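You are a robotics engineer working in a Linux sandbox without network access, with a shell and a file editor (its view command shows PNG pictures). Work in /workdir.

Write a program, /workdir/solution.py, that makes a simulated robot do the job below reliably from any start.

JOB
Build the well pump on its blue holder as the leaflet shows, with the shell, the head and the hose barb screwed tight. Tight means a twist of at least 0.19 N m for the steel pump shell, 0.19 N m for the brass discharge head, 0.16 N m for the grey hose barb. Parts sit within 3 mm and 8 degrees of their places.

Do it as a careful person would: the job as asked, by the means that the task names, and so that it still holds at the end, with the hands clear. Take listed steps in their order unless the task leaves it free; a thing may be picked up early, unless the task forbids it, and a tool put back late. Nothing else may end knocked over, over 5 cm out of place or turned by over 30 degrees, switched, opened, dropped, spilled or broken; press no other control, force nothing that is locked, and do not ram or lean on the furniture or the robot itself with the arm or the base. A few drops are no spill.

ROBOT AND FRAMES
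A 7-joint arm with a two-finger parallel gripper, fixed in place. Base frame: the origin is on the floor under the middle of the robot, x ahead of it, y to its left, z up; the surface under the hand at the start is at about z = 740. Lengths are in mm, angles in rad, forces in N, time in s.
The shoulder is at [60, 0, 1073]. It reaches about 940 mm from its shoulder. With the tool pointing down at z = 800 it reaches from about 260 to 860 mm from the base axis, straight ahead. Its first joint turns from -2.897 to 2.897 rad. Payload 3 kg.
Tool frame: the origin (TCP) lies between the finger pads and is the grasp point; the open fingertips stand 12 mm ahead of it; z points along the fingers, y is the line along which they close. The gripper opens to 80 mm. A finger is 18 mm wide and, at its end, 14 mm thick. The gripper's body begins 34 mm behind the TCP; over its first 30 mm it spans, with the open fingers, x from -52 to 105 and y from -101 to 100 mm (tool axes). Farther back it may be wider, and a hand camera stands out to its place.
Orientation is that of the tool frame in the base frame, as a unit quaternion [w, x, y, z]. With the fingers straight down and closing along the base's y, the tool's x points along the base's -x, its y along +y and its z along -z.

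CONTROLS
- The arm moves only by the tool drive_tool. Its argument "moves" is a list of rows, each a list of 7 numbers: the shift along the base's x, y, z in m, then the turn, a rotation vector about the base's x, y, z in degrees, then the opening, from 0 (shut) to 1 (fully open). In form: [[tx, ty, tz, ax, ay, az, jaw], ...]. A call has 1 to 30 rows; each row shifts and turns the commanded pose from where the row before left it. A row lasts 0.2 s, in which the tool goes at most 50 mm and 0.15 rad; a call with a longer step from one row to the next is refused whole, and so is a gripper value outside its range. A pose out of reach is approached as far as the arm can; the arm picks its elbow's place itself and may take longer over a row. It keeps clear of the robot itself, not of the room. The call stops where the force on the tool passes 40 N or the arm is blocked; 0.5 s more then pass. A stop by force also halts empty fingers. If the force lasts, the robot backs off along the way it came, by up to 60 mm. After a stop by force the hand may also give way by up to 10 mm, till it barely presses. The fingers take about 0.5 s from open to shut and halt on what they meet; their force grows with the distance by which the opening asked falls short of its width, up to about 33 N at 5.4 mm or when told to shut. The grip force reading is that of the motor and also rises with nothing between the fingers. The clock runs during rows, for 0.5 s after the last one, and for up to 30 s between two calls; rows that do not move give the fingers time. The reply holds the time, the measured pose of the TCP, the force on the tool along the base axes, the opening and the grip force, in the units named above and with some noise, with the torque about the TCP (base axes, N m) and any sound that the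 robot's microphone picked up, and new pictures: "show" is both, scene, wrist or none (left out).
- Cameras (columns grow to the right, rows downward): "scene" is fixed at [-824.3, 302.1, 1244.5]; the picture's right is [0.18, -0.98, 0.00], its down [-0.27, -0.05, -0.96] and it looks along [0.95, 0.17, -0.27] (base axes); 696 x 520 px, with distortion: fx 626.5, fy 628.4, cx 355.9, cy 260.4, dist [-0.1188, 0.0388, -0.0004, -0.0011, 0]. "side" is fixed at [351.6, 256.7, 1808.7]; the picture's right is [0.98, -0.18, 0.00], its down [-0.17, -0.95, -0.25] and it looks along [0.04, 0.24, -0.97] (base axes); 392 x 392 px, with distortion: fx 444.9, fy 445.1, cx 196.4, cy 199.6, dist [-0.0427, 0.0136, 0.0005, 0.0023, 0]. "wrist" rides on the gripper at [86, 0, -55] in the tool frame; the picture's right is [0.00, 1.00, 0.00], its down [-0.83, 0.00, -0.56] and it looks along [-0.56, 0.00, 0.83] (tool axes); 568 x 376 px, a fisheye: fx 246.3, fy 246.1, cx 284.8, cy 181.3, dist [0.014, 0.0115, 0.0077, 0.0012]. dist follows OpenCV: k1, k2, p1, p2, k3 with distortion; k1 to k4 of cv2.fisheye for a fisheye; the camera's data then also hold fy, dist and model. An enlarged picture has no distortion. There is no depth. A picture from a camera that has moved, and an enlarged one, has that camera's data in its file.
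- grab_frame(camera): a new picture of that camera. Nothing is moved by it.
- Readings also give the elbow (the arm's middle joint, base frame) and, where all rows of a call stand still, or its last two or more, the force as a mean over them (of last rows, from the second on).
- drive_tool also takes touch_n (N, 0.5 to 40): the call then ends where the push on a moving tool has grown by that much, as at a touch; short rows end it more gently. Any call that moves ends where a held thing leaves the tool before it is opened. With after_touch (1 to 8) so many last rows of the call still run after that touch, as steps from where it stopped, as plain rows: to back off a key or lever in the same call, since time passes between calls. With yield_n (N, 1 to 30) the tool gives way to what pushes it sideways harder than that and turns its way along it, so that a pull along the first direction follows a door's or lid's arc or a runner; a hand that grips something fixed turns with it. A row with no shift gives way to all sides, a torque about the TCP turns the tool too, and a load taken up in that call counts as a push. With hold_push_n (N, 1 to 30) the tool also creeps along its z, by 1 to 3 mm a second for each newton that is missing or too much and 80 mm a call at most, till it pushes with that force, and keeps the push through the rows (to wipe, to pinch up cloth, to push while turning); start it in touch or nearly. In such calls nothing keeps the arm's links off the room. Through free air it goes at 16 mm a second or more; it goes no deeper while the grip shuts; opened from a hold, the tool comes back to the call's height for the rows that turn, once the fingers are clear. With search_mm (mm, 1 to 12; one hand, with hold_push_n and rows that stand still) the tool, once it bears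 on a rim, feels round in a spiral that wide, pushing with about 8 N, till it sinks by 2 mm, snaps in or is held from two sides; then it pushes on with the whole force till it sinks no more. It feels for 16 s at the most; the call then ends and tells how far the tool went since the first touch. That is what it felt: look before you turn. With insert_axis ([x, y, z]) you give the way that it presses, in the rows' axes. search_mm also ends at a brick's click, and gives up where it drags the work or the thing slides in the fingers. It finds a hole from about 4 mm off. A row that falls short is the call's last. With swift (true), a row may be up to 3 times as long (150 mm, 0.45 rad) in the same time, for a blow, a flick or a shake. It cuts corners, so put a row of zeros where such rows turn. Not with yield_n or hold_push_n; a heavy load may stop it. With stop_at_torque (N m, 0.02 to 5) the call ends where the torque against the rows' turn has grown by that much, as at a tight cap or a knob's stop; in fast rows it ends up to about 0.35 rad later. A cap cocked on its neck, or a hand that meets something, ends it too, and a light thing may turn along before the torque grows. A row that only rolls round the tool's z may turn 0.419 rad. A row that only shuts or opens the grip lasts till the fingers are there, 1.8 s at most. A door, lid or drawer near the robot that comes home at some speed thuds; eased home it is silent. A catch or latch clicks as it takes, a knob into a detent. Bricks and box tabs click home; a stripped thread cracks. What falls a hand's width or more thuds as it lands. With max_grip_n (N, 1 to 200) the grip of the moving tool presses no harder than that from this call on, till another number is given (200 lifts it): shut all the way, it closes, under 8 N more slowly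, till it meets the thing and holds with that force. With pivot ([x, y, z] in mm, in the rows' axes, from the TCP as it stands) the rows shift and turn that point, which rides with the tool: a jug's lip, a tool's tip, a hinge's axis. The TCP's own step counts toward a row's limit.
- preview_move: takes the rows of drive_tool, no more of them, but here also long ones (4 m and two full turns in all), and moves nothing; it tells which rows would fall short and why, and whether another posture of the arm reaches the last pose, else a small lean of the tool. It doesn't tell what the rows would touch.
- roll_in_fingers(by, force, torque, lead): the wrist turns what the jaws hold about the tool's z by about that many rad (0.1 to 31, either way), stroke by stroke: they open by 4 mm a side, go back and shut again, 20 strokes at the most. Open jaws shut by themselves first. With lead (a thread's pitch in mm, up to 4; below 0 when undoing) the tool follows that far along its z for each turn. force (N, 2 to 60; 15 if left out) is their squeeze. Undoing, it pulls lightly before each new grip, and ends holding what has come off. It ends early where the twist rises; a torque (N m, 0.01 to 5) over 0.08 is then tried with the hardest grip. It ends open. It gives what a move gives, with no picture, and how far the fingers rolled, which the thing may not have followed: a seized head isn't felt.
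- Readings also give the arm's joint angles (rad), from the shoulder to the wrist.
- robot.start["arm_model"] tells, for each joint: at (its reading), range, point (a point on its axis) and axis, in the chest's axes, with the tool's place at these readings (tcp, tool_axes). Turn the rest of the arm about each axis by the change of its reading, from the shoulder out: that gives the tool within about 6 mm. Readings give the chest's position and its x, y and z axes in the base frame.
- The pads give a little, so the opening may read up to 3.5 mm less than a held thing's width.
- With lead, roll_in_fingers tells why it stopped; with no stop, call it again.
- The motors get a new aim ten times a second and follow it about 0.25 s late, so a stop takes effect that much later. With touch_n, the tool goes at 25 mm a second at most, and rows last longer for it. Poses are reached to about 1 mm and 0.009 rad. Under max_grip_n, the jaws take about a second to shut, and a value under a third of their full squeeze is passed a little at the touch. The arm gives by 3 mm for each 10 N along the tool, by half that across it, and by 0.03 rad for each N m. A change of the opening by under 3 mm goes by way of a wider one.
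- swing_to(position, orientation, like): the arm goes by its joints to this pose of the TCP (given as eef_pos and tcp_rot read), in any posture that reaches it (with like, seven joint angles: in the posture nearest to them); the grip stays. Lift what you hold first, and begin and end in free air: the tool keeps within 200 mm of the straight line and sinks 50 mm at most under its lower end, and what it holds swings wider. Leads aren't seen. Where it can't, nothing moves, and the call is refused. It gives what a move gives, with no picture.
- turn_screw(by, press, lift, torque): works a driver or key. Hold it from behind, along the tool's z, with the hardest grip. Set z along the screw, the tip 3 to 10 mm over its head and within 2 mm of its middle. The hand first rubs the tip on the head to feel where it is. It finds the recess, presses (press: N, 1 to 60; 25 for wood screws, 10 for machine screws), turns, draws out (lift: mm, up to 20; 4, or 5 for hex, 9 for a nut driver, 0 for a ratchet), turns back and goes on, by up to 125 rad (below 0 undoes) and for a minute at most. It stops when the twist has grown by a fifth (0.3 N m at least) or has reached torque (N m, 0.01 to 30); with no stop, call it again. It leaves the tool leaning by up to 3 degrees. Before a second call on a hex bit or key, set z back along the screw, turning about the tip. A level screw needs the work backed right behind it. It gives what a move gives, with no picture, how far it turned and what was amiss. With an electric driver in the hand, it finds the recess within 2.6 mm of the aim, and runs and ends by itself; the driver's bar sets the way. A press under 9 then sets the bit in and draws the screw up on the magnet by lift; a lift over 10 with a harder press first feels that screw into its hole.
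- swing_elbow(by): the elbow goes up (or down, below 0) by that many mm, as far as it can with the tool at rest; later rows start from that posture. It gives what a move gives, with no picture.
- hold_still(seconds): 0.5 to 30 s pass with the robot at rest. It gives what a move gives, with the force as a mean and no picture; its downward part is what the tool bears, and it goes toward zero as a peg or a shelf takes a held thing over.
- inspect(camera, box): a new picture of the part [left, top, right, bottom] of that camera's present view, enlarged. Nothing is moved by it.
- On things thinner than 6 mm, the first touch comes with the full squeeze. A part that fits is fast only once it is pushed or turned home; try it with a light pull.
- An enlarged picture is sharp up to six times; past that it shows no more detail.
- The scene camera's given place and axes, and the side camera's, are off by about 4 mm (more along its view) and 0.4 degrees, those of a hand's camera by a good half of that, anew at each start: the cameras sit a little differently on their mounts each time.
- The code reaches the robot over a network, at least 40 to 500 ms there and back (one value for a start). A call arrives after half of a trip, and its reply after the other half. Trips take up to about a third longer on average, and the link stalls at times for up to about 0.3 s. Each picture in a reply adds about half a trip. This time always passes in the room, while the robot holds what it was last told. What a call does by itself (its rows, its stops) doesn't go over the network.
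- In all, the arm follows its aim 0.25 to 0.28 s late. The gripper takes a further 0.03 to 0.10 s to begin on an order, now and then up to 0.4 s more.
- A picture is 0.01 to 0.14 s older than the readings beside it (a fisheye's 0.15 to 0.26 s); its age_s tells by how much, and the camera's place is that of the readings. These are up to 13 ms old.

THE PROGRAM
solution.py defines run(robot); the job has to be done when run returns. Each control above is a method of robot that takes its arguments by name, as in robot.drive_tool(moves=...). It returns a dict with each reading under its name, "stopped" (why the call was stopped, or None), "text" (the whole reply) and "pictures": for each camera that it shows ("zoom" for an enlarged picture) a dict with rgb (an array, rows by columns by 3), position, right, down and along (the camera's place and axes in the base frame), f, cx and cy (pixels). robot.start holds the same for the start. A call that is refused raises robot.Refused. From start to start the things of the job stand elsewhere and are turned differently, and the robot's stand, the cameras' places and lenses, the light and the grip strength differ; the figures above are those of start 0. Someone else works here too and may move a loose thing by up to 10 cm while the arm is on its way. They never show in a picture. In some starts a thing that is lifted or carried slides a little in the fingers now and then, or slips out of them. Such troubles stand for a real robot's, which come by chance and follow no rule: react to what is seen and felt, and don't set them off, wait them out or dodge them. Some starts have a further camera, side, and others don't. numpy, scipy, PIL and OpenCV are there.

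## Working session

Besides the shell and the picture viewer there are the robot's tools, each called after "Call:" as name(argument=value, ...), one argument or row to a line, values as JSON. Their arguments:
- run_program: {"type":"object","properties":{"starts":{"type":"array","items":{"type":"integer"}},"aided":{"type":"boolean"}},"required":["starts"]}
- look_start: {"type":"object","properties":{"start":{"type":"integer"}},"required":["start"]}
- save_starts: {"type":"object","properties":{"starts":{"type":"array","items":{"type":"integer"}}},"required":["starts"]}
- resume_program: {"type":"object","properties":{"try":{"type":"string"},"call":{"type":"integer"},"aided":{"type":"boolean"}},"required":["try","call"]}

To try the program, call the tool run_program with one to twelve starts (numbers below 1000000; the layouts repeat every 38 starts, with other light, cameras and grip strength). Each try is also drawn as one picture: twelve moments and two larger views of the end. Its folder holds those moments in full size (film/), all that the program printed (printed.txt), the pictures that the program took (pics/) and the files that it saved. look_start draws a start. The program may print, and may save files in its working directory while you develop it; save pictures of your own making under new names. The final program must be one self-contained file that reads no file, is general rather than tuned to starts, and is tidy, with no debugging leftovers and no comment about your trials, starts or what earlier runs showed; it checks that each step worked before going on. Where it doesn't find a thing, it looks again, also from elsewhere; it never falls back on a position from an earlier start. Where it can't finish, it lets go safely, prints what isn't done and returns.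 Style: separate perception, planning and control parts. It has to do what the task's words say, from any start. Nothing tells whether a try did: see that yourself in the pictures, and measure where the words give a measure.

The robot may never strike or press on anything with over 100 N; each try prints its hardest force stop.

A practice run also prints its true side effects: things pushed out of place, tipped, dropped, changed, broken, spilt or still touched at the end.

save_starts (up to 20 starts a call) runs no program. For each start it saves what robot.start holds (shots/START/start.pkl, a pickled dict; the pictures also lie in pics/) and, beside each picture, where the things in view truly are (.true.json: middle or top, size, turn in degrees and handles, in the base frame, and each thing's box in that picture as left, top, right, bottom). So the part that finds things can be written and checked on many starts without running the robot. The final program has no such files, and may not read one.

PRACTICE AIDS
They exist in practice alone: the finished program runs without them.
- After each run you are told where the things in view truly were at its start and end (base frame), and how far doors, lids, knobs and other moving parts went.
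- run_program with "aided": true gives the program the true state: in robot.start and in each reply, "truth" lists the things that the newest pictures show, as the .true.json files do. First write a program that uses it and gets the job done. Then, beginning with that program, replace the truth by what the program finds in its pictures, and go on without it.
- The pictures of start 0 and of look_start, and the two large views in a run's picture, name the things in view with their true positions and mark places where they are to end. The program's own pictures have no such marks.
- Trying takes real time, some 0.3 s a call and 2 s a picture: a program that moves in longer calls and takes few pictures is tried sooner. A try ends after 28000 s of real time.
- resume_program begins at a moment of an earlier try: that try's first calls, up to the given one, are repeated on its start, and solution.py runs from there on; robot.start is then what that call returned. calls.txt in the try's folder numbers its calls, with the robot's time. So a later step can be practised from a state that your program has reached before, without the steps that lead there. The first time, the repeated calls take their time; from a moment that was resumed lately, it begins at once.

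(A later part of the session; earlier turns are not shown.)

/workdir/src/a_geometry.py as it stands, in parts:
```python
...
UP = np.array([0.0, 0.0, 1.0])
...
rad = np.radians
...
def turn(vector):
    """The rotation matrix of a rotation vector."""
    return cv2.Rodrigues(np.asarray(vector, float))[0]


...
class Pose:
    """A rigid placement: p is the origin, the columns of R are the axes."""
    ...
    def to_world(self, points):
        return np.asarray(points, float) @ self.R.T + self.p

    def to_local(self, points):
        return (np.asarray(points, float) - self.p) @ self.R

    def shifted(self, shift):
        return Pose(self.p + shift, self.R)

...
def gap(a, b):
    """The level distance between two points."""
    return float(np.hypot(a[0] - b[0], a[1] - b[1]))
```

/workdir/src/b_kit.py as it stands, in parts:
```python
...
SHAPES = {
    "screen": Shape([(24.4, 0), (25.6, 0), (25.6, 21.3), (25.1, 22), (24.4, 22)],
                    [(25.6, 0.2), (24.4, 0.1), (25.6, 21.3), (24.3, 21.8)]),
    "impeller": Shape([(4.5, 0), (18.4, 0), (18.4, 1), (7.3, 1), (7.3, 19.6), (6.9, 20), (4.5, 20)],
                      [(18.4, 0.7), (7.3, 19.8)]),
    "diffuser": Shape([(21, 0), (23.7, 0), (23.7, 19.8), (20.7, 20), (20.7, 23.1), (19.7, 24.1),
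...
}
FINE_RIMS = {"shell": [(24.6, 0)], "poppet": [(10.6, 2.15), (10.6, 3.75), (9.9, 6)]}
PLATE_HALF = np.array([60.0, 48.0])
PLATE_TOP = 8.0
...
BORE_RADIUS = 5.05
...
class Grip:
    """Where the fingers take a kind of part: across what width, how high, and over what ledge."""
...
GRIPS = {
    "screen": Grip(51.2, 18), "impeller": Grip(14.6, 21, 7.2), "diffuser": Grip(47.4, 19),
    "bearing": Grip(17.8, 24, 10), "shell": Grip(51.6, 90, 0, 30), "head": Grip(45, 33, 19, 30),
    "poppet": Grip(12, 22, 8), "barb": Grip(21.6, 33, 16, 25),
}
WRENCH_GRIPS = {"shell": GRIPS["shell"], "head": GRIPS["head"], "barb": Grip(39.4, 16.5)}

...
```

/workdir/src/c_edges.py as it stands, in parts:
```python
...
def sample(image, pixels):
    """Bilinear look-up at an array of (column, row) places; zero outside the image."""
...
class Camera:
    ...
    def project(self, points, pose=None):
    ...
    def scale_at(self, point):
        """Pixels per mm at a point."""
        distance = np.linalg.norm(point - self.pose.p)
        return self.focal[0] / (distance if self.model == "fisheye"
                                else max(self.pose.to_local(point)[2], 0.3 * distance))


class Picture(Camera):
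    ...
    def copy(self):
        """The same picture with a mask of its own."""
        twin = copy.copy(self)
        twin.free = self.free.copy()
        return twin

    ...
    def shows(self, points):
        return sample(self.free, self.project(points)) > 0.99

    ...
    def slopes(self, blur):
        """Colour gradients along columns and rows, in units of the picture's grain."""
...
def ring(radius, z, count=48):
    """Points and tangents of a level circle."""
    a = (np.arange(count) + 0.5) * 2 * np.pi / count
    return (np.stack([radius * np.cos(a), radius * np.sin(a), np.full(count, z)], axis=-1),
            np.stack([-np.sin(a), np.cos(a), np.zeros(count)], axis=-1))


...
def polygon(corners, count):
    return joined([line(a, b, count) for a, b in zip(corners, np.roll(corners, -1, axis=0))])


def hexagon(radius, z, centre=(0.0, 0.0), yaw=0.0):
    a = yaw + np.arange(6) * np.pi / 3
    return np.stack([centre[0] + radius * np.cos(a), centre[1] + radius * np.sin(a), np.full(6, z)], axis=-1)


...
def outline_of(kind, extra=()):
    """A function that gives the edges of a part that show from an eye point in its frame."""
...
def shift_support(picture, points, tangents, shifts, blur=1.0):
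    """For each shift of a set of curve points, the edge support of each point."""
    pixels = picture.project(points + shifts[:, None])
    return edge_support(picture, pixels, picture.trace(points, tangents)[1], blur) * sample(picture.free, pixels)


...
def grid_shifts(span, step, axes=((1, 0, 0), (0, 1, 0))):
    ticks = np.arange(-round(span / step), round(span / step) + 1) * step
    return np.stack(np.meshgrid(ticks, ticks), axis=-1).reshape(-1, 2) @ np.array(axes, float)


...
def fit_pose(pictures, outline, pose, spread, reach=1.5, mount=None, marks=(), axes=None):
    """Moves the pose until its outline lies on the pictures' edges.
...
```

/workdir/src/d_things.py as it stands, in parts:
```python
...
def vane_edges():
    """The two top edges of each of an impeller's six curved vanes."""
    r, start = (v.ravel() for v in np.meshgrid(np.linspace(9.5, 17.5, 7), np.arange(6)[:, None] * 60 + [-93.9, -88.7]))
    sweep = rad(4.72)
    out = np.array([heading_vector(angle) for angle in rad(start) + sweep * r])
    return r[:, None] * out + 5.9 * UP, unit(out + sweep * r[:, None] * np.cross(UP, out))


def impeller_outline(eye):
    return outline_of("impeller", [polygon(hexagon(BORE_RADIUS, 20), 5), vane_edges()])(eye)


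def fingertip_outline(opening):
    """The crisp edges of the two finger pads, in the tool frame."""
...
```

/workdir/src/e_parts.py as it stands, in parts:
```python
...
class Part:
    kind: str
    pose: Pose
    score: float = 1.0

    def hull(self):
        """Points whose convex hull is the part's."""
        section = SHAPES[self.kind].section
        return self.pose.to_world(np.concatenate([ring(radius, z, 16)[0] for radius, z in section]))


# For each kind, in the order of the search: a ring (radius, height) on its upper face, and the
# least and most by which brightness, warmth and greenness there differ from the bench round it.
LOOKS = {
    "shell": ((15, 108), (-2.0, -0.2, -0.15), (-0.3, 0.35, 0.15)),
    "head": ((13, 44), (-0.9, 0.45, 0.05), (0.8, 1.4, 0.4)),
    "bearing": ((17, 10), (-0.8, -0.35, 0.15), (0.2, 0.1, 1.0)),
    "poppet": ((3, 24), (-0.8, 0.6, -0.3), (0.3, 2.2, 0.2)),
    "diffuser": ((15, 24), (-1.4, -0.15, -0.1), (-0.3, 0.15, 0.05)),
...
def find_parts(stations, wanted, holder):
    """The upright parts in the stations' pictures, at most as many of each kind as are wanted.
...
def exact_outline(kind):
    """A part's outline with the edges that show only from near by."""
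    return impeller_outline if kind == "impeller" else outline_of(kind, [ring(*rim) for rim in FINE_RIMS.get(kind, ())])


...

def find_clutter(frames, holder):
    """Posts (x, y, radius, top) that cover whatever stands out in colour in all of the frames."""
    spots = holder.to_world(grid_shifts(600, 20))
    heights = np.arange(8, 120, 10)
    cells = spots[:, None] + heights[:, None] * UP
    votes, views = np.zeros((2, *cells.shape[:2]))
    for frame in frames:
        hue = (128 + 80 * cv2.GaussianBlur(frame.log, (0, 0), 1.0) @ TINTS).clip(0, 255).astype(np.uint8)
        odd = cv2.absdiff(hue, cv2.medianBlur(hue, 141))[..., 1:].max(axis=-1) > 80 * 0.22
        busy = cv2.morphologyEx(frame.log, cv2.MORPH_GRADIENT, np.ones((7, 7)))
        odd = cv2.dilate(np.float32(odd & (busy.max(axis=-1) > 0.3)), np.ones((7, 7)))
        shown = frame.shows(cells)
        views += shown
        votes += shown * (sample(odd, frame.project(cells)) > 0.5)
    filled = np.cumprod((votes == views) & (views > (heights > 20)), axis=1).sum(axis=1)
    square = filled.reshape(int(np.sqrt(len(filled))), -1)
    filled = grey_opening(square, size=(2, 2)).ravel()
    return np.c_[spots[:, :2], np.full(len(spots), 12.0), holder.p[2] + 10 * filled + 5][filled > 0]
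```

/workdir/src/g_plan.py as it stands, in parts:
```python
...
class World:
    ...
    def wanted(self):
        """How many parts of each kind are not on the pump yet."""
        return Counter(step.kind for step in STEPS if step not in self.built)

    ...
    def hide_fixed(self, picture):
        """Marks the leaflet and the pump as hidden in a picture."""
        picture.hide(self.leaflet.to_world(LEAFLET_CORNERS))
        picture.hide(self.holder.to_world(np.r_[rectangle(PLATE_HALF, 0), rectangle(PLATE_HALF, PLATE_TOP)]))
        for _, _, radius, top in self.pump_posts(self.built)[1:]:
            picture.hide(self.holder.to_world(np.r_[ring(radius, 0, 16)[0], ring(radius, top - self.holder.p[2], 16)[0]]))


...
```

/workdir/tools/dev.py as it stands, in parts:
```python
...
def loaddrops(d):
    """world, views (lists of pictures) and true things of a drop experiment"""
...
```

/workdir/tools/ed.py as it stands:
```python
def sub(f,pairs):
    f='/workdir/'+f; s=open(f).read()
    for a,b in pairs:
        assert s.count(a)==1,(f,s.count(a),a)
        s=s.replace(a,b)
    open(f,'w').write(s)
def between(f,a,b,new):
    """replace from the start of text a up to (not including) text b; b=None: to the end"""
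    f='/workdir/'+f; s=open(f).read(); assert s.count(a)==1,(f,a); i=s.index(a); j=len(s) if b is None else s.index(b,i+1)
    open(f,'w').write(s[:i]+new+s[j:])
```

View /tmp/a.png

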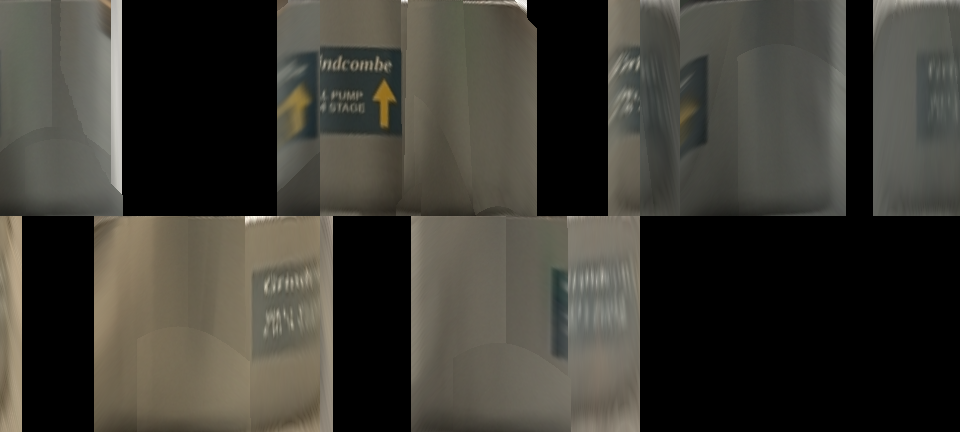

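```bash
cd /workdir; cp -r src /tmp/src_before_tipped; python3 - <<'E'
exec(open('/workdir/tools/ed.py').read())
sub('src/b_kit.py',[
('''FINE_RIMS = {"shell": [(24.6, 0)], "poppet": [(10.6, 2.15), (10.6, 3.75), (9.9, 6)]}
''','''# Further rims, which show only from near by or from below.
FINE_RIMS = {"screen": [], "impeller": [(4.8, 0)], "diffuser": [(21, 0), (8.9, 18)], "bearing": [(4.9, 0)],
             "shell": [(24.6, 0)], "head": [(24.2, 0)], "poppet": [(10.6, 2.15), (10.6, 3.75), (9.9, 6)],
             "barb": [(16.5, 0), (10.8, 20), (10.8, 28)]}
# The tilts, in degrees, at which a part comes to rest when it is not upright.
RESTING_TILTS = {"screen": (90,), "impeller": (129, 180), "diffuser": (90, 180), "bearing": (90, 146, 180),
                 "shell": (90,), "head": (102, 180), "poppet": (105,), "barb": (90, 107)}
LABEL_FOOT, LABEL_TOP = 41.0, 84.0      # the label on the shell
'''),
('''WRENCH_GRIPS =''','''TIPPED_GRIPS = {**GRIPS, "screen": Grip(51.2, 11), "impeller": Grip(36.8, 3), "diffuser": Grip(47.4, 11),
                "bearing": Grip(47.6, 5), "head": Grip(51.6, 11.5, 0, 30), "poppet": Grip(12, 16), "barb": Grip(21.6, 29)}
WRENCH_GRIPS =''')])
sub('src/e_parts.py',[
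('''    score: float = 1.0

''','''    score: float = 1.0
    tipped: bool = False

    @property
    def grip(self):
        return (TIPPED_GRIPS if self.tipped else GRIPS)[self.kind]

    @property
    def middle(self):
        return self.pose.to_world(SHAPES[self.kind].height / 2 * UP)

    def at(self, pose):
        return Part(self.kind, pose, self.score, self.tipped)

'''),
('''    """A part's outline with the edges that show only from near by."""
    return impeller_outline if kind == "impeller" else outline_of(kind, [ring(*rim) for rim in FINE_RIMS.get(kind, ())])
''','''    """A part's outline with all its finer edges."""
    return outline_of(kind, [ring(*rim) for rim in FINE_RIMS[kind]]
                      + ([polygon(hexagon(BORE_RADIUS, 20), 5), vane_edges()] if kind == "impeller" else []))
'''),
('def find_clutter(','''def resting_pose(kind, place, tilt, heading):
    """The pose of a part that lies with its middle over a place on the bench and its top toward a heading."""
    part = Part(kind, Pose(np.zeros(3), turn(heading * UP) @ turn([0, tilt, 0])))
    return part.pose.shifted(place - [*part.middle[:2], part.hull()[:, 2].min()])


def busy_places(pictures, kind, holder):
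    """The places on the bench, the busiest first, round which the pictures show many edges."""
    shape, spots = SHAPES[kind], holder.to_world(grid_shifts(480, 6))
    size = np.hypot(shape.radius, shape.height / 2)
    busy, views = np.zeros((2, len(spots)))
    for picture in pictures:
        points = spots + 0.7 * shape.radius * UP
        shown = picture.shows(points)
        if shown.any():
            strength = sum(slope * slope for slope in picture.slopes(1.0)).sum(axis=-1)
            edges = strength / (strength + 5.0 ** 2) * cv2.erode(picture.free, np.ones((7, 7)))
            edges = cv2.GaussianBlur(edges, (0, 0), 0.45 * size * picture.scale_at(points[shown].mean(axis=0)))
            busy += shown * sample(edges, picture.project(points))
            views += shown
    busy = (busy / (views + 0.5)).reshape(int(np.sqrt(len(spots))), -1)
    peaks = ((busy >= cv2.dilate(busy, np.ones((7, 7)))) & (busy > 0.05)).ravel()
    return spots[peaks][np.argsort(-busy.ravel()[peaks])]


def tipped_sighting(stations, kind, place):
    """The best fit of a part of this kind that lies near a place; None unless two stations show that."""
    shape, outline = SHAPES[kind], exact_outline(kind)
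    size = np.hypot(shape.radius, shape.height / 2)
    surround = place + ring(size, shape.radius, 12)[0]
    merits = [[picture.shows(surround).mean() ** 2 * picture.scale_at(place) for picture in views] for views in stations]
    pictures = [stations[index][np.argmax(merits[index])] for index in np.argsort([-max(m) for m in merits])[:2]
                if max(merits[index]) > 0.3]
    if len(pictures) < 2:
        return None
    shifts, tried = grid_shifts(0.6 * size, 2.0 + size / 60), []
    for tilt in RESTING_TILTS[kind]:
        for heading in np.arange(0, 2 * np.pi, min(6 / size, 0.25))[:1 if tilt == 180 else None]:
            pose, support = resting_pose(kind, place, rad(tilt), heading), 0.0
            for picture in pictures:
                points, tangents = (curve[::3] for curve in outline(pose.to_local(picture.pose.p)))
                support += shift_support(picture, pose.to_world(points), tangents @ pose.R.T, shifts, 1.5).mean(axis=1)
            tried.append((support.max(), pose.shifted(shifts[support.argmax()])))
    fits = [fit_pose(pictures, outline, pose, (3, 3, 1, 0.02, 0.02, 0.15), reach=2.5, axes=np.eye(3))
            for _, pose in sorted(tried, key=lambda entry: -entry[0])[:6]]
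    best = max(fits, key=lambda fit: fit.match)
    return Part(kind, best.pose, best.match, tipped=True)


def find_clutter(''')])
sub('src/d_things.py',[('''def impeller_outline(eye):
    return outline_of("impeller", [polygon(hexagon(BORE_RADIUS, 20), 5), vane_edges()])(eye)


''','')])
E
cat > /tmp/tip.py <<'E'
exec(open('/workdir/tools/dev.py').read())
np.set_printoptions(precision=2,suppress=True)
for s in sys.argv[1:]:
    w,views,T,drops=loaddrops(f'/workdir/runs/029_start{s}'); t=time.time()
    st=[[p.copy() for p in v[1:]] for v in views]
    for p in sum(st,[]): w.hide_fixed(p)
    found=find_parts(st,w.wanted(),w.holder)
    for p in found:
        x=min((x for x in T if x['kind']==p.kind),key=lambda x:gap(x['centre'],p.pose.p),default=None)
        if x is None or gap(x['centre'],p.pose.p)>6 or x['tilt']>3: print(s,'FALSE upright',p.kind,w.holder.to_local(p.pose.p).round(),round(p.score,2),x and (x['tilt'],round(gap(x['centre'],p.pose.p))))
    print(s,'upright',len(found),round(time.time()-t))
    for kind in sorted({x['kind'] for x in T if x['tilt']>3 and x['centre'][2]>700}):
        t=time.time(); pl=busy_places(sum(st,[]),kind,w.holder); x=next(x for x in T if x['tilt']>3 and x['kind']==kind); out=[]
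        k=int(np.argmin([gap(p,x['centre']) for p in pl]))
        for i,p in enumerate(pl[:10]):
            r=tipped_sighting(st,kind,p)
            if r: out.append(f"{r.score:.2f}"+(f"*({gap(r.middle,x['centre']):.0f},{np.degrees(r.pose.tilt):.0f})" if gap(r.middle,x['centre'])<25 else ''))
        print(' ',kind,x['tilt'],'places',len(pl),'rank',k,round(gap(pl[k],x['centre'])),' '.join(out),round(time.time()-t),'s',flush=True)
E
export OMP_NUM_THREADS=1; python3 /tmp/tip.py 0 4 13 > /tmp/m0.txt 2>&1 & python3 /tmp/tip.py 9 12 > /tmp/m1.txt 2>&1; wait; cat /tmp/m0.txt /tmp/m1.txt
```

```text
0 FALSE upright diffuser [-219. -164.    0.] 0.75 (180, 2)
0 FALSE upright impeller [100.  76.   0.] 0.58 (0, 196)
0 upright 11 48
  barb 107 places 92 rank 19 17 0.28 0.31 0.29 0.26 0.38 0.28 0.23 0.28 0.41 0.28 16 s
  diffuser 180 places 101 rank 69 38 0.28 0.29 0.33 0.31 0.31 0.24 0.25 0.30 0.24 0.39 9 s
  impeller 129 places 128 rank 1 2 0.39 0.51*(3,130) 0.28 0.27 0.48 0.30 0.30 0.25 0.27 0.27 8 s
  shell 90 places 57 rank 4 12 0.39 0.21 0.38 0.31 0.58*(1,90) 0.30 0.26 0.44 0.28 0.39 20 s
4 upright 11 39
  shell 90 places 52 rank 5 11 0.29 0.45 0.30 0.35 0.36 0.73*(2,88) 0.36 0.46 0.42 19 s
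13 FALSE upright diffuser [-173. -109.    0.] 0.81 (180, 2)
13 FALSE upright screen [220.  67.   0.] 0.92 (180, 1)
13 upright 12 41
  diffuser 180 places 101 rank 83 35 0.33 0.31 0.24 0.26 0.35 0.30 0.36 0.46 0.43 0.31 8 s
  impeller 54 places 123 rank 9 7 0.42 0.32 0.25 0.26 0.33 0.29 0.33 0.32 0.53 0.41*(1,129) 7 s
  screen 180 places 97 rank 70 37 0.32 0.33 0.32 0.29 0.35 0.43 0.35 0.35 0.37 0.34 10 s
9 FALSE upright diffuser [-150.  108.    0.] 0.95 (180, 1)
9 upright 10 46
  barb 107 places 89 rank 4 21 0.38 0.34 0.36 0.22 0.60*(1,104) 0.25 0.37 0.24 0.36 0.27 16 s
  diffuser 180 places 97 rank 61 34 0.48 0.31 0.38 0.25 0.34 0.28 0.42 0.35 0.31 0.38 10 s
  head 102 places 80 rank 0 7 0.68*(0,102) 0.25 0.20 0.34 0.25 0.20 0.25 0.27 0.29 0.24 13 s
  shell 90 places 50 rank 3 31 0.30 0.32 0.33 0.69*(0,89) 0.37 0.31 0.27 14 s
12 FALSE upright impeller [ 381. -372.    0.] 0.58 (0, 589)
12 upright 12 41
  head 102 places 71 rank 0 13 0.66*(1,101) 0.22 0.25 0.31 0.26 0.24 0.27 0.28 0.33 0.22 14 s
  impeller 129 places 128 rank 22 21 0.39 0.38 0.34 0.26 0.30 0.31 0.36 0.26 0.31 0.52 7 s
  shell 64 places 43 rank 0 72 0.38 0.23 0.30 0.35 0.31 0.47 0.28 18 s
```

```bash
cd /workdir; ls; wc -l src/*.py; cat mk.sh; ls runs | tail -30
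```

```text
__pycache__
exp
mk.sh
pics
runs
shots
solution.py
src
start0
tools
  106 src/a_geometry.py
  132 src/b_kit.py
  271 src/c_edges.py
   83 src/d_things.py
  295 src/e_parts.py
  251 src/f_reach.py
  243 src/g_plan.py
  134 src/h_arm.py
  410 src/i_job.py
 1925 total
#!/bin/bash
cd /workdir; cat src/*.py "$@" > solution.py; python3 -m py_compile solution.py && python3 -m pyflakes solution.py 2>/dev/null; wc -l solution.py
024_start19
024_start20
024_start21
024_start24
024_start3
024_start31
024_start33
024_start7
025_start15
025_start19
025_start24
025_start3
025_start31
025_start7
026_start24
027_start1
027_start11
027_start13
027_start16
027_start20
027_start24
027_start33
028_start24
029_start0
029_start12
029_start13
029_start4
029_start6
029_start9
030_start6
```

```bash
cd /workdir; cat src/a_geometry.py src/b_kit.py
```

```text
"""Builds the well pump on its blue holder, step by step as its leaflet shows.

Sections: geometry, the kit's drawings, perception, planning, control, the job.
Lengths are in mm and angles in rad, in the robot's base frame unless noted.
"""
import copy
from collections import Counter
from dataclasses import dataclass

import cv2
import numpy as np
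from scipy.ndimage import grey_opening
from scipy.optimize import least_squares
from scipy.spatial.transform import Rotation

# =============================================================================
# Geometry
# =============================================================================

UP = np.array([0.0, 0.0, 1.0])
BENCH_Z = 740.0
rad = np.radians


def unit(v):
    return v / (np.linalg.norm(v, axis=-1, keepdims=True) + 1e-12)


def wrap(angle, period=2 * np.pi):
    return (angle + period / 2) % period - period / 2


def turn(vector):
    """The rotation matrix of a rotation vector."""
    return cv2.Rodrigues(np.asarray(vector, float))[0]


def turn_vector(matrix):
    return Rotation.from_matrix(matrix).as_rotvec()


def heading_vector(angle):
    return np.array([np.cos(angle), np.sin(angle), 0.0])


def bearing_of(v):
    return float(np.arctan2(v[1], v[0]))


@dataclass(frozen=True, eq=False)
class Pose:
    """A rigid placement: p is the origin, the columns of R are the axes."""
    p: np.ndarray
    R: np.ndarray

    def __matmul__(self, other):
        return Pose(self.p + self.R @ other.p, self.R @ other.R)

    def inverse(self):
        return Pose(-self.R.T @ self.p, self.R.T)

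    def to_world(self, points):
        return np.asarray(points, float) @ self.R.T + self.p

    def to_local(self, points):
        return (np.asarray(points, float) - self.p) @ self.R

    def shifted(self, shift):
        return Pose(self.p + shift, self.R)

    def at_height(self, z):
        return Pose(np.array([self.p[0], self.p[1], z]), self.R)

    def nudged(self, step):
        """Shifted by step[:3] and turned about its origin by step[3:], in its own axes."""
        return self @ Pose(np.asarray(step[:3], float), turn(step[3:]))

    def toward(self, other, share):
        swing = turn_vector(other.R @ self.R.T)
        return Pose(self.p + share * (other.p - self.p), turn(share * swing) @ self.R)

    @property
    def yaw(self):
        return bearing_of(self.R[:, 0])

    @property
    def tilt(self):
        return float(np.arccos(np.clip(self.R[2, 2], -1, 1)))


def stacked(poses):
    return np.array([pose.p for pose in poses]), np.array([pose.R for pose in poses])


def standing(xy, z=BENCH_Z, yaw=0.0):
    return Pose(np.array([xy[0], xy[1], z], float), turn(yaw * UP))


def hand_axes(heading, lean=0.0):
    """Tool axes with the camera side toward `heading` and the fingers leaning that way."""
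    return turn(heading * UP) @ turn([0, -lean, 0]) @ np.diag([1.0, -1.0, -1.0])


def gap(a, b):
    """The level distance between two points."""
    return float(np.hypot(a[0] - b[0], a[1] - b[1]))


# =============================================================================
# The kit's drawings
# =============================================================================

class Shape:
    """A turned part: its half section as (radius, height) corners, and its crisp rims."""
    CELL = 0.25

    def __init__(self, section, rims):
        self.section = np.array(section, float)
        self.rims = rims
        self.radius, self.height = self.section.max(axis=0)
        self.solid = np.zeros((int(self.height / self.CELL) + 3,
                               int(self.radius / self.CELL) + 3), np.uint8)
        cv2.fillPoly(self.solid, [np.round(self.section / self.CELL + [0, 1]).astype(np.int32)], 1)
        self.solid = cv2.erode(self.solid, np.ones((3, 3), np.uint8))

    def hides(self, points, eye):
        """Which of the points this solid hides from the eye, all in the part's frame."""
        steps = np.arange(1.2, 2 * self.radius + self.height, 0.7)
        rays = points[:, None] + unit(eye - points)[:, None] * steps[:, None]
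        rows = np.round(rays[..., 2] / self.CELL + 1).astype(int)
        cols = np.round(np.hypot(rays[..., 0], rays[..., 1]) / self.CELL).astype(int)
        inside = self.solid[rows.clip(0, self.solid.shape[0] - 1),
                            cols.clip(0, self.solid.shape[1] - 1)]
        return inside.any(axis=1)


SHAPES = {
    "screen": Shape([(24.4, 0), (25.6, 0), (25.6, 21.3), (25.1, 22), (24.4, 22)],
                    [(25.6, 0.2), (24.4, 0.1), (25.6, 21.3), (24.3, 21.8)]),
    "impeller": Shape([(4.5, 0), (18.4, 0), (18.4, 1), (7.3, 1), (7.3, 19.6), (6.9, 20), (4.5, 20)],
                      [(18.4, 0.7), (7.3, 19.8)]),
    "diffuser": Shape([(21, 0), (23.7, 0), (23.7, 19.8), (20.7, 20), (20.7, 23.1), (19.7, 24.1),
                       (8.9, 24.1), (8.9, 18), (21, 18)],
                      [(23.6, 0), (23.7, 19.8), (20.7, 23.1), (8.9, 24.1)]),
    "bearing": Shape([(4.9, 0), (23.8, 0), (23.8, 9.5), (23.3, 10), (8.9, 10), (8.9, 19.6), (8.5, 20), (4.9, 20)],
                     [(23.7, 0), (23.8, 9.5), (8.9, 19.6), (4.9, 19.9)]),
    "shell": Shape([(24.6, 0), (25.8, 0), (25.8, 107.4), (25.4, 108), (24.6, 108)],
                   [(25.7, 0), (25.8, 107.4), (24.6, 107.7)]),
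    "head": Shape([(7, 0), (24.2, 0), (24.2, 8), (25.8, 8), (25.8, 15), (21.5, 19), (21.5, 34), (15.5, 34),
                   (15.5, 43), (14.5, 44), (11.7, 44), (10.9, 43.3), (10.9, 34), (7, 34)],
                  [(25.8, 8), (25.8, 15), (21.4, 34), (15.5, 42.8), (10.9, 43.3), (7, 34)]),
    "poppet": Shape([(0, 0), (10.6, 0), (10.6, 5.4), (9.9, 6), (6, 6), (6, 23), (5, 24), (0, 24)],
                    [(10.6, 0.85), (10.6, 5.3), (6, 23), (5, 24)]),
    "barb": Shape([(16, 0), (19.7, 0), (19.7, 11.5), (19.3, 15.5), (9.3, 16), (9.3, 20), (10.8, 20), (9.4, 28),
                   (10.8, 28), (9.4, 36.4), (10.8, 36.4), (8.9, 45), (7.1, 45), (7.1, 12), (16, 12)],
                  [(19.7, 0.3), (19.3, 15.5), (10.8, 36.4), (8.9, 45), (7.1, 45)]),
    "holder": Shape([(0, 0), (33, 0), (33, 28), (31, 30), (27, 30), (27, 38), (24.2, 38), (24.2, 68.8),
                     (23.2, 70), (20.8, 70), (20.8, 73), (19.6, 74), (7, 74), (7, 74.8), (4.3, 74.8),
                     (4.3, 163.5), (2.7, 166), (0, 166)],
                    [(33, 28), (27, 30), (23.2, 70), (20.8, 73), (7, 74.8)]),
}
# Further rims, which show only from near by or from below.
FINE_RIMS = {"screen": [], "impeller": [(4.8, 0)], "diffuser": [(21, 0), (8.9, 18)], "bearing": [(4.9, 0)],
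             "shell": [(24.6, 0)], "head": [(24.2, 0)], "poppet": [(10.6, 2.15), (10.6, 3.75), (9.9, 6)],
             "barb": [(16.5, 0), (10.8, 20), (10.8, 28)]}
# The tilts, in degrees, at which a part comes to rest when it is not upright.
RESTING_TILTS = {"screen": (90,), "impeller": (129, 180), "diffuser": (90, 180), "bearing": (90, 146, 180),
                 "shell": (90,), "head": (102, 180), "poppet": (105,), "barb": (90, 107)}
LABEL_FOOT, LABEL_TOP = 41.0, 84.0      # the label on the shell
PLATE_HALF = np.array([60.0, 48.0])
PLATE_TOP = 8.0
BOLT_PLACE = np.array([49.0, 37.0])
BOLT_RADIUS, BOLT_TOP = 4.7, 11.2
SHAFT_RADIUS, SHAFT_TOP = 4.62, 166.0
BORE_RADIUS = 5.05
LEAFLET_CORNERS = np.array([[-210, 0, 7.5], [210, 0, 7.5], [210, 148.5, 264.7], [-210, 148.5, 264.7]])


@dataclass(frozen=True)
class Grip:
    """Where the fingers take a kind of part: across what width, how high, and over what ledge."""
    width: float
    height: float
    ledge: float = 0.0
    force: float = 20.0

    def holds(self, opening):
        return -6 < opening - self.width < 6

    def height_at(self, lean):
        return max(self.height, self.ledge + 1.5 + 12.3 * np.cos(lean) + 9 * np.sin(lean))


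GRIPS = {
    "screen": Grip(51.2, 18), "impeller": Grip(14.6, 21, 7.2), "diffuser": Grip(47.4, 19),
    "bearing": Grip(17.8, 24, 10), "shell": Grip(51.6, 90, 0, 30), "head": Grip(45, 33, 19, 30),
    "poppet": Grip(12, 22, 8), "barb": Grip(21.6, 33, 16, 25),
}
TIPPED_GRIPS = {**GRIPS, "screen": Grip(51.2, 11), "impeller": Grip(36.8, 3), "diffuser": Grip(47.4, 11),
                "bearing": Grip(47.6, 5), "head": Grip(51.6, 11.5, 0, 30), "poppet": Grip(12, 16), "barb": Grip(21.6, 29)}
WRENCH_GRIPS = {"shell": GRIPS["shell"], "head": GRIPS["head"], "barb": Grip(39.4, 16.5)}


@dataclass(frozen=True)
class Step:
    """A step of the leaflet. Heights are those of the part's foot over the holder's."""
    number: int
    kind: str
    rest: float             # where the part comes to rest when it is put on
    gate: float             # just above where it begins to fit snugly
    glide: float = 0.0      # how far it is guided down by its fit, once let go
    captive: float = 0.0    # for a part that slides on the shaft, below where the shaft guides it
    twist: float = 0.0      # for a screwed part, the twist in N m that counts as tight

    @property
    def hover(self):
        return max(SHAFT_TOP + 9, self.rest + 27 * (self.kind == "barb"), self.gate + 6)

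    @property
    def seat(self):
        return self.rest - (THREAD_TRAVEL if self.twist else 0)

    def __str__(self):
        return f"step {self.number} ({self.kind})"


THREAD_PITCH, THREAD_TRAVEL = 1.5, 4.5
STEPS = [
    Step(2, "screen", 38, 73, glide=25),
    *(step for stage in range(4) for step in (
        Step(3 + 2 * stage, "impeller", 75 + 20 * stage, 168, glide=47, captive=158),
        Step(4 + 2 * stage, "diffuser", 70 + 20 * stage, 79 + 20 * stage))),
    Step(11, "bearing", 150, 168, captive=158),
    Step(12, "shell", 65, 172, twist=0.19),
    Step(13, "head", 165.5, 172, twist=0.19),
    Step(14, "poppet", 195, 208, glide=6),
    Step(15, "barb", 199.5, 209, twist=0.16),
]
```

```bash
cd /workdir; cat src/c_edges.py src/d_things.py
```

```text
# =============================================================================
# Perception: pictures and edge fits
# =============================================================================

def sample(image, pixels):
    """Bilinear look-up at an array of (column, row) places; zero outside the image."""
    flat = pixels.reshape(-1, 2).astype(np.float32)
    padded = np.zeros((-(-len(flat) // 512) * 512 + 512, 2), np.float32)
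    padded[:len(flat)] = flat
    values = cv2.remap(image, padded.reshape(-1, 512, 2), None, cv2.INTER_LINEAR)
    return values.reshape(-1, *image.shape[2:])[:len(flat)].reshape(*pixels.shape[:-1], *image.shape[2:])


class Camera:
    """A lens at a pose (x right, y down, z along the view)."""

    def __init__(self, data, pose=None):
        u, _, vt = np.linalg.svd(np.array([data["right"], data["down"], data["along"]], float).T)
        self.given = self.pose = pose or Pose(np.array(data["position"], float), u @ vt)
        self.focal = np.array([data["f"], data.get("fy", data["f"])], float)
        self.centre = np.array([data["cx"], data["cy"]], float)
        self.model, self.dist = data.get("model"), data.get("dist")
        self.size = np.array(data["rgb"].shape[1::-1])

    def project(self, points, pose=None):
        q = (pose or self.pose).to_local(points)
        if self.model == "fisheye":
            r = np.hypot(q[..., 0], q[..., 1]) + 1e-9
            t = np.arctan2(r, q[..., 2])
            xy = q[..., :2] * (t * np.polyval([*self.dist[::-1], 1], t * t) / r)[..., None]
        else:
            xy = (q[..., :2] / np.maximum(q[..., 2:], 1e-3)).clip(-50, 50)
            if self.model is not None:
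                k1, k2, p1, p2, k3 = self.dist
                x, y = xy[..., 0], xy[..., 1]
                r2 = np.minimum(x * x + y * y, 1.0)
                g = 1 + r2 * (k1 + r2 * (k2 + r2 * k3))
                xy = np.stack([x * g + 2 * p1 * x * y + p2 * (r2 + 2 * x * x),
                               y * g + p1 * (r2 + 2 * y * y) + 2 * p2 * x * y], axis=-1)
        return xy * self.focal + self.centre

    def scale_at(self, point):
        """Pixels per mm at a point."""
        distance = np.linalg.norm(point - self.pose.p)
        return self.focal[0] / (distance if self.model == "fisheye"
                                else max(self.pose.to_local(point)[2], 0.3 * distance))


class Picture(Camera):
    """A camera's picture, with a mask of the pixels that show the room."""

    def __init__(self, data, pose=None):
        super().__init__(data, pose)
        self.rgb = np.ascontiguousarray(data["rgb"])
        self.log = np.log(self.rgb.astype(np.float32) + 15)
        self.free = np.zeros(self.rgb.shape[:2], np.float32)
        self.free[3:-3, 3:-3] = 1
        self._slopes = {}

    def copy(self):
        """The same picture with a mask of its own."""
        twin = copy.copy(self)
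        twin.free = self.free.copy()
        return twin

    def hide(self, corners):
        """Marks the outline of a convex body as not showing the room."""
        if (self.pose.to_local(corners)[:, 2] > 1).all():
            hull = cv2.convexHull(self.project(corners).clip(-20000, 20000).astype(np.int32))
            cv2.fillConvexPoly(self.free, hull, 0)

    def shows(self, points):
        return sample(self.free, self.project(points)) > 0.99

    def colours(self, points):
        return sample(self.log, self.project(points))

    def slopes(self, blur):
        """Colour gradients along columns and rows, in units of the picture's grain."""
        blur = round(blur * 2) / 2
        if blur not in self._slopes:
            smooth = cv2.GaussianBlur(self.log, (0, 0), blur)
            gx, gy = cv2.Sobel(smooth, -1, 1, 0, scale=1 / 8), cv2.Sobel(smooth, -1, 0, 1, scale=1 / 8)
            grain = np.percentile(np.sqrt((gx * gx + gy * gy).sum(axis=-1))[::4, ::4], 35)
            grain = np.float32(max(grain, 0.004 / blur))
            self._slopes[blur] = gx / grain, gy / grain
        return self._slopes[blur]

    def across(self, pixels, normals, blur):
        """The colour change across curves, less the change along them."""
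        gx, gy = (sample(g, pixels) for g in self.slopes(blur))
        nx, ny = normals[..., :1], normals[..., 1:]
        return (np.linalg.norm(gx * nx + gy * ny, axis=-1)
                - np.linalg.norm(gy * nx - gx * ny, axis=-1))

    def trace(self, points, tangents):
        """The pixels of curve points, and the curves' normals there."""
        pixels = self.project(points)
        step = unit(self.project(points + 0.01 * tangents) - pixels)
        return pixels, np.stack([-step[..., 1], step[..., 0]], axis=-1)


def ring(radius, z, count=48):
    """Points and tangents of a level circle."""
    a = (np.arange(count) + 0.5) * 2 * np.pi / count
    return (np.stack([radius * np.cos(a), radius * np.sin(a), np.full(count, z)], axis=-1),
            np.stack([-np.sin(a), np.cos(a), np.zeros(count)], axis=-1))


def line(a, b, count):
    a, b = np.asarray(a, float), np.asarray(b, float)
    return a + np.linspace(0, 1, count + 2)[1:-1, None] * (b - a), np.tile(unit(b - a), (count, 1))


def joined(curves):
    return tuple(np.concatenate(parts) for parts in zip(*curves))


def polygon(corners, count):
    return joined([line(a, b, count) for a, b in zip(corners, np.roll(corners, -1, axis=0))])


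def hexagon(radius, z, centre=(0.0, 0.0), yaw=0.0):
    a = yaw + np.arange(6) * np.pi / 3
    return np.stack([centre[0] + radius * np.cos(a), centre[1] + radius * np.sin(a), np.full(6, z)], axis=-1)


def rectangle(half, z):
    return np.array([[sx * half[0], sy * half[1], z] for sx, sy in ((1, 1), (-1, 1), (-1, -1), (1, -1))])


def turned_edges(shape, eye):
    """The rims and the flanks' outlines of a turned part, in its own frame."""
    curves = [ring(r, z, int(24 + 1.6 * r)) for r, z in shape.rims]
    for (r0, z0), (r1, z1) in zip(shape.section, shape.section[1:]):
        if z1 - z0 > 6 and r0 == r1 and 5 < r0 < np.hypot(*eye[:2]):
            for side in (-1, 1):
                foot = r0 * heading_vector(bearing_of(eye) + side * np.arccos(r0 / np.hypot(*eye[:2])))
                curves.append(line(foot + z0 * UP, foot + z1 * UP, min(20, int((z1 - z0) / 2.5) + 1)))
    return curves


def outline_of(kind, extra=()):
    """A function that gives the edges of a part that show from an eye point in its frame."""
    shape = SHAPES[kind]

    def outline(eye):
        points, tangents = joined(turned_edges(shape, eye) + list(extra))
        seen = ~shape.hides(points, eye)
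        return points[seen], tangents[seen]
    return outline


def placed_edges(picture, outline, pose):
    """The outline's points in the part's frame that the picture shows, with pixels and normals."""
    points, tangents = outline(pose.to_local(picture.pose.p))
    seen = picture.shows(pose.to_world(points))
    points, tangents = points[seen], tangents[seen]
    return (points, *picture.trace(pose.to_world(points), tangents @ pose.R.T))


def edge_support(picture, pixels, normals, blur=1.0):
    """For each curve point, how surely an edge runs through it: 0 to 1."""
    strength = np.maximum(picture.across(pixels, normals, blur), 0)
    return strength ** 2 / (strength ** 2 + 3.0 ** 2)


def nearest_edges(picture, pixels, normals, reach):
    """For each curve point, the pixel of the best edge within reach across it, and its weight."""
    offsets = np.arange(-reach - 0.5, reach + 0.6, 0.5)
    strength = picture.across(pixels[:, None] + offsets[:, None] * normals[:, None],
                              normals[:, None], 1.0 if reach < 5 else 1.5)
    before, here, after = strength[:, :-2], strength[:, 1:-1], strength[:, 2:]
    merit = np.where((here > before) & (here >= after) & (here > 0), np.sqrt(np.abs(here)), 0)
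    best = (merit * np.exp(-(offsets[1:-1] / reach) ** 2)).argmax(axis=1)
    a, b, c, found = (v[np.arange(len(best)), best] for v in (before, here, after, merit))
    offset = offsets[1:-1][best] + 0.25 * ((a - c) / np.minimum(a - 2 * b + c, -1e-6)).clip(-1, 1)
    return pixels + offset[:, None] * normals, np.where(found > 0, b ** 2 / (b ** 2 + 3.0 ** 2), 0)


def shift_support(picture, points, tangents, shifts, blur=1.0):
    """For each shift of a set of curve points, the edge support of each point."""
    pixels = picture.project(points + shifts[:, None])
    return edge_support(picture, pixels, picture.trace(points, tangents)[1], blur) * sample(picture.free, pixels)


def best_shift(picture, outline, pose, shifts, blur):
    """The shift of the pose, among the given ones, with which its edges match best."""
    points, tangents = outline(pose.to_local(picture.pose.p))
    thin = slice(None, None, max(1, len(points) // 150))
    support = shift_support(picture, pose.to_world(points[thin]), tangents[thin] @ pose.R.T, shifts, blur)
    return shifts[support.mean(axis=1).argmax()]


def best_placement(pictures, curves, poses, shifts, blur):
    """The pose and shift, among the given ones, with which the curves match the pictures best."""
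    support = np.array([sum(shift_support(picture, pose.to_world(curves[0]), curves[1] @ pose.R.T, shifts, blur)
                            for picture in pictures).sum(axis=1) for pose in poses])
    pose, shift = np.unravel_index(support.argmax(), support.shape)
    return poses[pose].shifted(shifts[shift])


def grid_shifts(span, step, axes=((1, 0, 0), (0, 1, 0))):
    ticks = np.arange(-round(span / step), round(span / step) + 1) * step
    return np.stack(np.meshgrid(ticks, ticks), axis=-1).reshape(-1, 2) @ np.array(axes, float)


@dataclass
class Fit:
    pose: Pose
    match: float                # the share of the shown outline that lies on edges
    count: int                  # the outline points that were shown
    mount: np.ndarray = None


def fit_pose(pictures, outline, pose, spread, reach=1.5, mount=None, marks=(), axes=None):
    """Moves the pose until its outline lies on the pictures' edges.

    spread holds how far the pose may be off along and about its axes, or the given ones (0: fixed),
    and reach how far, in mm, edges are sought at first. With a mount, the camera's mount error is
    fitted too, helped by marks: (picture, outline, pose) of things whose place is known.
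    """
    spread = np.array([*spread, *((3, 3, 3, 0.006, 0.006, 0.006) if mount is not None else (0,) * 6)], float)
    loose = spread > 0
    state = np.concatenate([np.zeros(6), np.zeros(6) if mount is None else mount])
    sightings = [(picture, outline, None) for picture in pictures] + list(marks)
    own_axes = np.eye(3) if axes is None else axes.T @ pose.R

    def moved():
        return pose.nudged((state[:6].reshape(2, 3) @ own_axes).ravel())

    def offsets(picture, known, points, normals, edges):
        view = picture.pose if mount is None else picture.given.nudged(state[6:])
        pixels = picture.project((known or moved()).to_world(points), view)
        return ((pixels - edges) * normals).sum(axis=1)

    def misfit(values, found):
        state[loose] = values * spread[loose]
        terms = [values]
        for *sighting, weights, tolerance in found:
            off = offsets(*sighting) / tolerance
            terms.append(weights * off / (1 + off * off) ** 0.375)
        return np.concatenate(terms)

    for share in (1.0, 0.7, 0.45, 0.3, 0.2):
        found = []
        for picture, edges_of, known in sightings:
            if mount is not None:
                picture.pose = picture.given.nudged(state[6:])
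            points, pixels, normals = placed_edges(picture, edges_of, known or moved())
            span = max(2.0, share * reach * picture.scale_at((known or pose).p))
            if len(points):
                found.append((picture, known, points, normals,
                              *nearest_edges(picture, pixels, normals, span), span / 2.5))
        if not found:
            return Fit(pose, 0.0, 0, mount)
        if loose.any():
            misfit(least_squares(misfit, state[loose] / spread[loose], args=(found,), max_nfev=12).x, found)
    hits = np.concatenate([weights * (np.abs(offsets(*sighting)) < max(1.0, 0.2 * sighting[0].scale_at(pose.p)))
                           for *sighting, weights, _ in found])
    return Fit(moved(), float(hits.mean()), len(hits), None if mount is None else state[6:].copy())


def fit_standing(picture, outline, pose, span):
    """Finds a thing that stands upright within `span` of the pose, at the pose's height."""
    scale = picture.scale_at(pose.p)
    step = max(0.6, 1.0 / scale, span / 22)
    pose = pose.shifted(best_shift(picture, outline, pose, grid_shifts(span, step), max(1.0, 0.6 * step * scale)))
    return fit_pose([picture], outline, pose, (5, 5, 0, 0, 0, 0), reach=1.5 * step)


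# =============================================================================
# Perception: the holder, the leaflet and the hand
# =============================================================================

CAMERA_IN_TOOL = Pose(np.array([86.0, 0.0, -55.0]), turn([0, -np.arctan2(0.5627, 0.8267), 0]) @ turn(np.pi / 2 * UP))


def holder_outline(eye):
    bolt_points, bolt_tangents = ring(BOLT_RADIUS, BOLT_TOP - 0.5, 8)
    return outline_of("holder", [
        polygon(rectangle(PLATE_HALF, PLATE_TOP), 14),
        *((bolt_points + place, bolt_tangents) for place in rectangle(BOLT_PLACE, 0)),
        *(line(corner + 76 * UP, corner + SHAFT_TOP * UP, 10) for corner in hexagon(SHAFT_RADIUS, 0))])(eye)


def holder_guesses(picture):
    """Places, with their merit, where a brass part shows over a blue plate of the holder's size."""
    smooth = cv2.GaussianBlur(picture.log, (0, 0), 1.0)
    warmth = smooth[..., 0] - smooth[..., 2]
    warmth -= np.median(warmth)
    blue, brass = ((-warmth - 0.25) / 0.35).clip(0, 1), ((warmth - 0.15) / 0.35).clip(0, 1)
    spots = grid_shifts(950, 8) + BENCH_Z * UP
    spots = spots[(np.hypot(spots[:, 0], spots[:, 1]) < 950) & picture.shows(spots)]

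    def share(colour, radius, z):
        return sample(colour, picture.project(spots[:, None] + ring(radius, z, 10)[0])).mean(axis=1)

    merit = share(blue, 44, PLATE_TOP) * share(brass, 14, 62) * (1 - share(blue, 100, 0)) ** 2
    guesses = []
    while len(guesses) < 3 and merit.max(initial=0) > 0.1:
        best = merit.argmax()
        guesses.append((float(merit[best]), spots[best]))
        merit[np.linalg.norm(spots - spots[best], axis=1) < 120] = 0
    return guesses


def fit_holder(picture, guess):
    """The holder near a guess, its y axis pointing away from the robot."""
    nearer = [spot for _, spot in holder_guesses(picture) if gap(spot, guess) < 100]
    place = fit_standing(picture, outline_of("holder"), standing(nearer[0] if nearer else guess), 25).pose.p
    plate = polygon(rectangle(PLATE_HALF, PLATE_TOP), 20)
    pose = best_placement([picture], plate, [standing(place, yaw=bearing_of(place) - yaw)
                                             for yaw in rad(np.arange(0, 180, 1.5))], np.zeros((1, 3)), 2.0)
    return fit_pose([picture], holder_outline, pose, (5, 5, 5, 0, 0, 0.05), reach=4)


def leaflet_outline(eye=None):
    return polygon(LEAFLET_CORNERS, 20)


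def fit_leaflet(frames, holder):
    """The leaflet's board, which stands on the far side of the holder."""
    poses = [holder @ standing((0, 210), 0, yaw) for yaw in rad(np.arange(-15, 16, 1.5))]
    pose = best_placement(frames, leaflet_outline(), poses, grid_shifts(140, 5, holder.R.T[:2]), 1.5)
    return fit_pose(frames, leaflet_outline, pose, (8, 8, 0, 0, 0, 0.03), reach=6)


def vane_edges():
    """The two top edges of each of an impeller's six curved vanes."""
    r, start = (v.ravel() for v in np.meshgrid(np.linspace(9.5, 17.5, 7), np.arange(6)[:, None] * 60 + [-93.9, -88.7]))
    sweep = rad(4.72)
    out = np.array([heading_vector(angle) for angle in rad(start) + sweep * r])
    return r[:, None] * out + 5.9 * UP, unit(out + sweep * r[:, None] * np.cross(UP, out))


def fingertip_outline(opening):
    """The crisp edges of the two finger pads, in the tool frame."""
    edges = [((5, 1.5, 12.3), (5, 9, 12.3)), ((-9, 0.5, -5.7), (-9, 8, -5.7)), ((9, 9.1, -6), (9, 9.1, 9))]
    curves = joined([line(*(np.add(ends, [0, opening / 2, 0]) * [1, side, 1]), 16)
                     for ends in edges for side in (-1, 1)])
    return lambda eye: curves


def fingertip_mount(picture, tool, opening):
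    """The shift of the camera on its mount with which the fingertips show where they are."""
    outline = fingertip_outline(opening)
    shifts = np.concatenate([grid_shifts(5, 0.5, picture.given.R.T[:2]) + depth * picture.given.R[:, 2]
                             for depth in range(-6, 7, 2)])
    seen = fit_pose([picture], outline, tool.shifted(best_shift(picture, outline, tool, shifts, 2.0)),
                    (3, 3, 3, 0, 0, 0))
    return np.r_[(tool.p - seen.pose.p) @ picture.given.R, 0, 0, 0]
```

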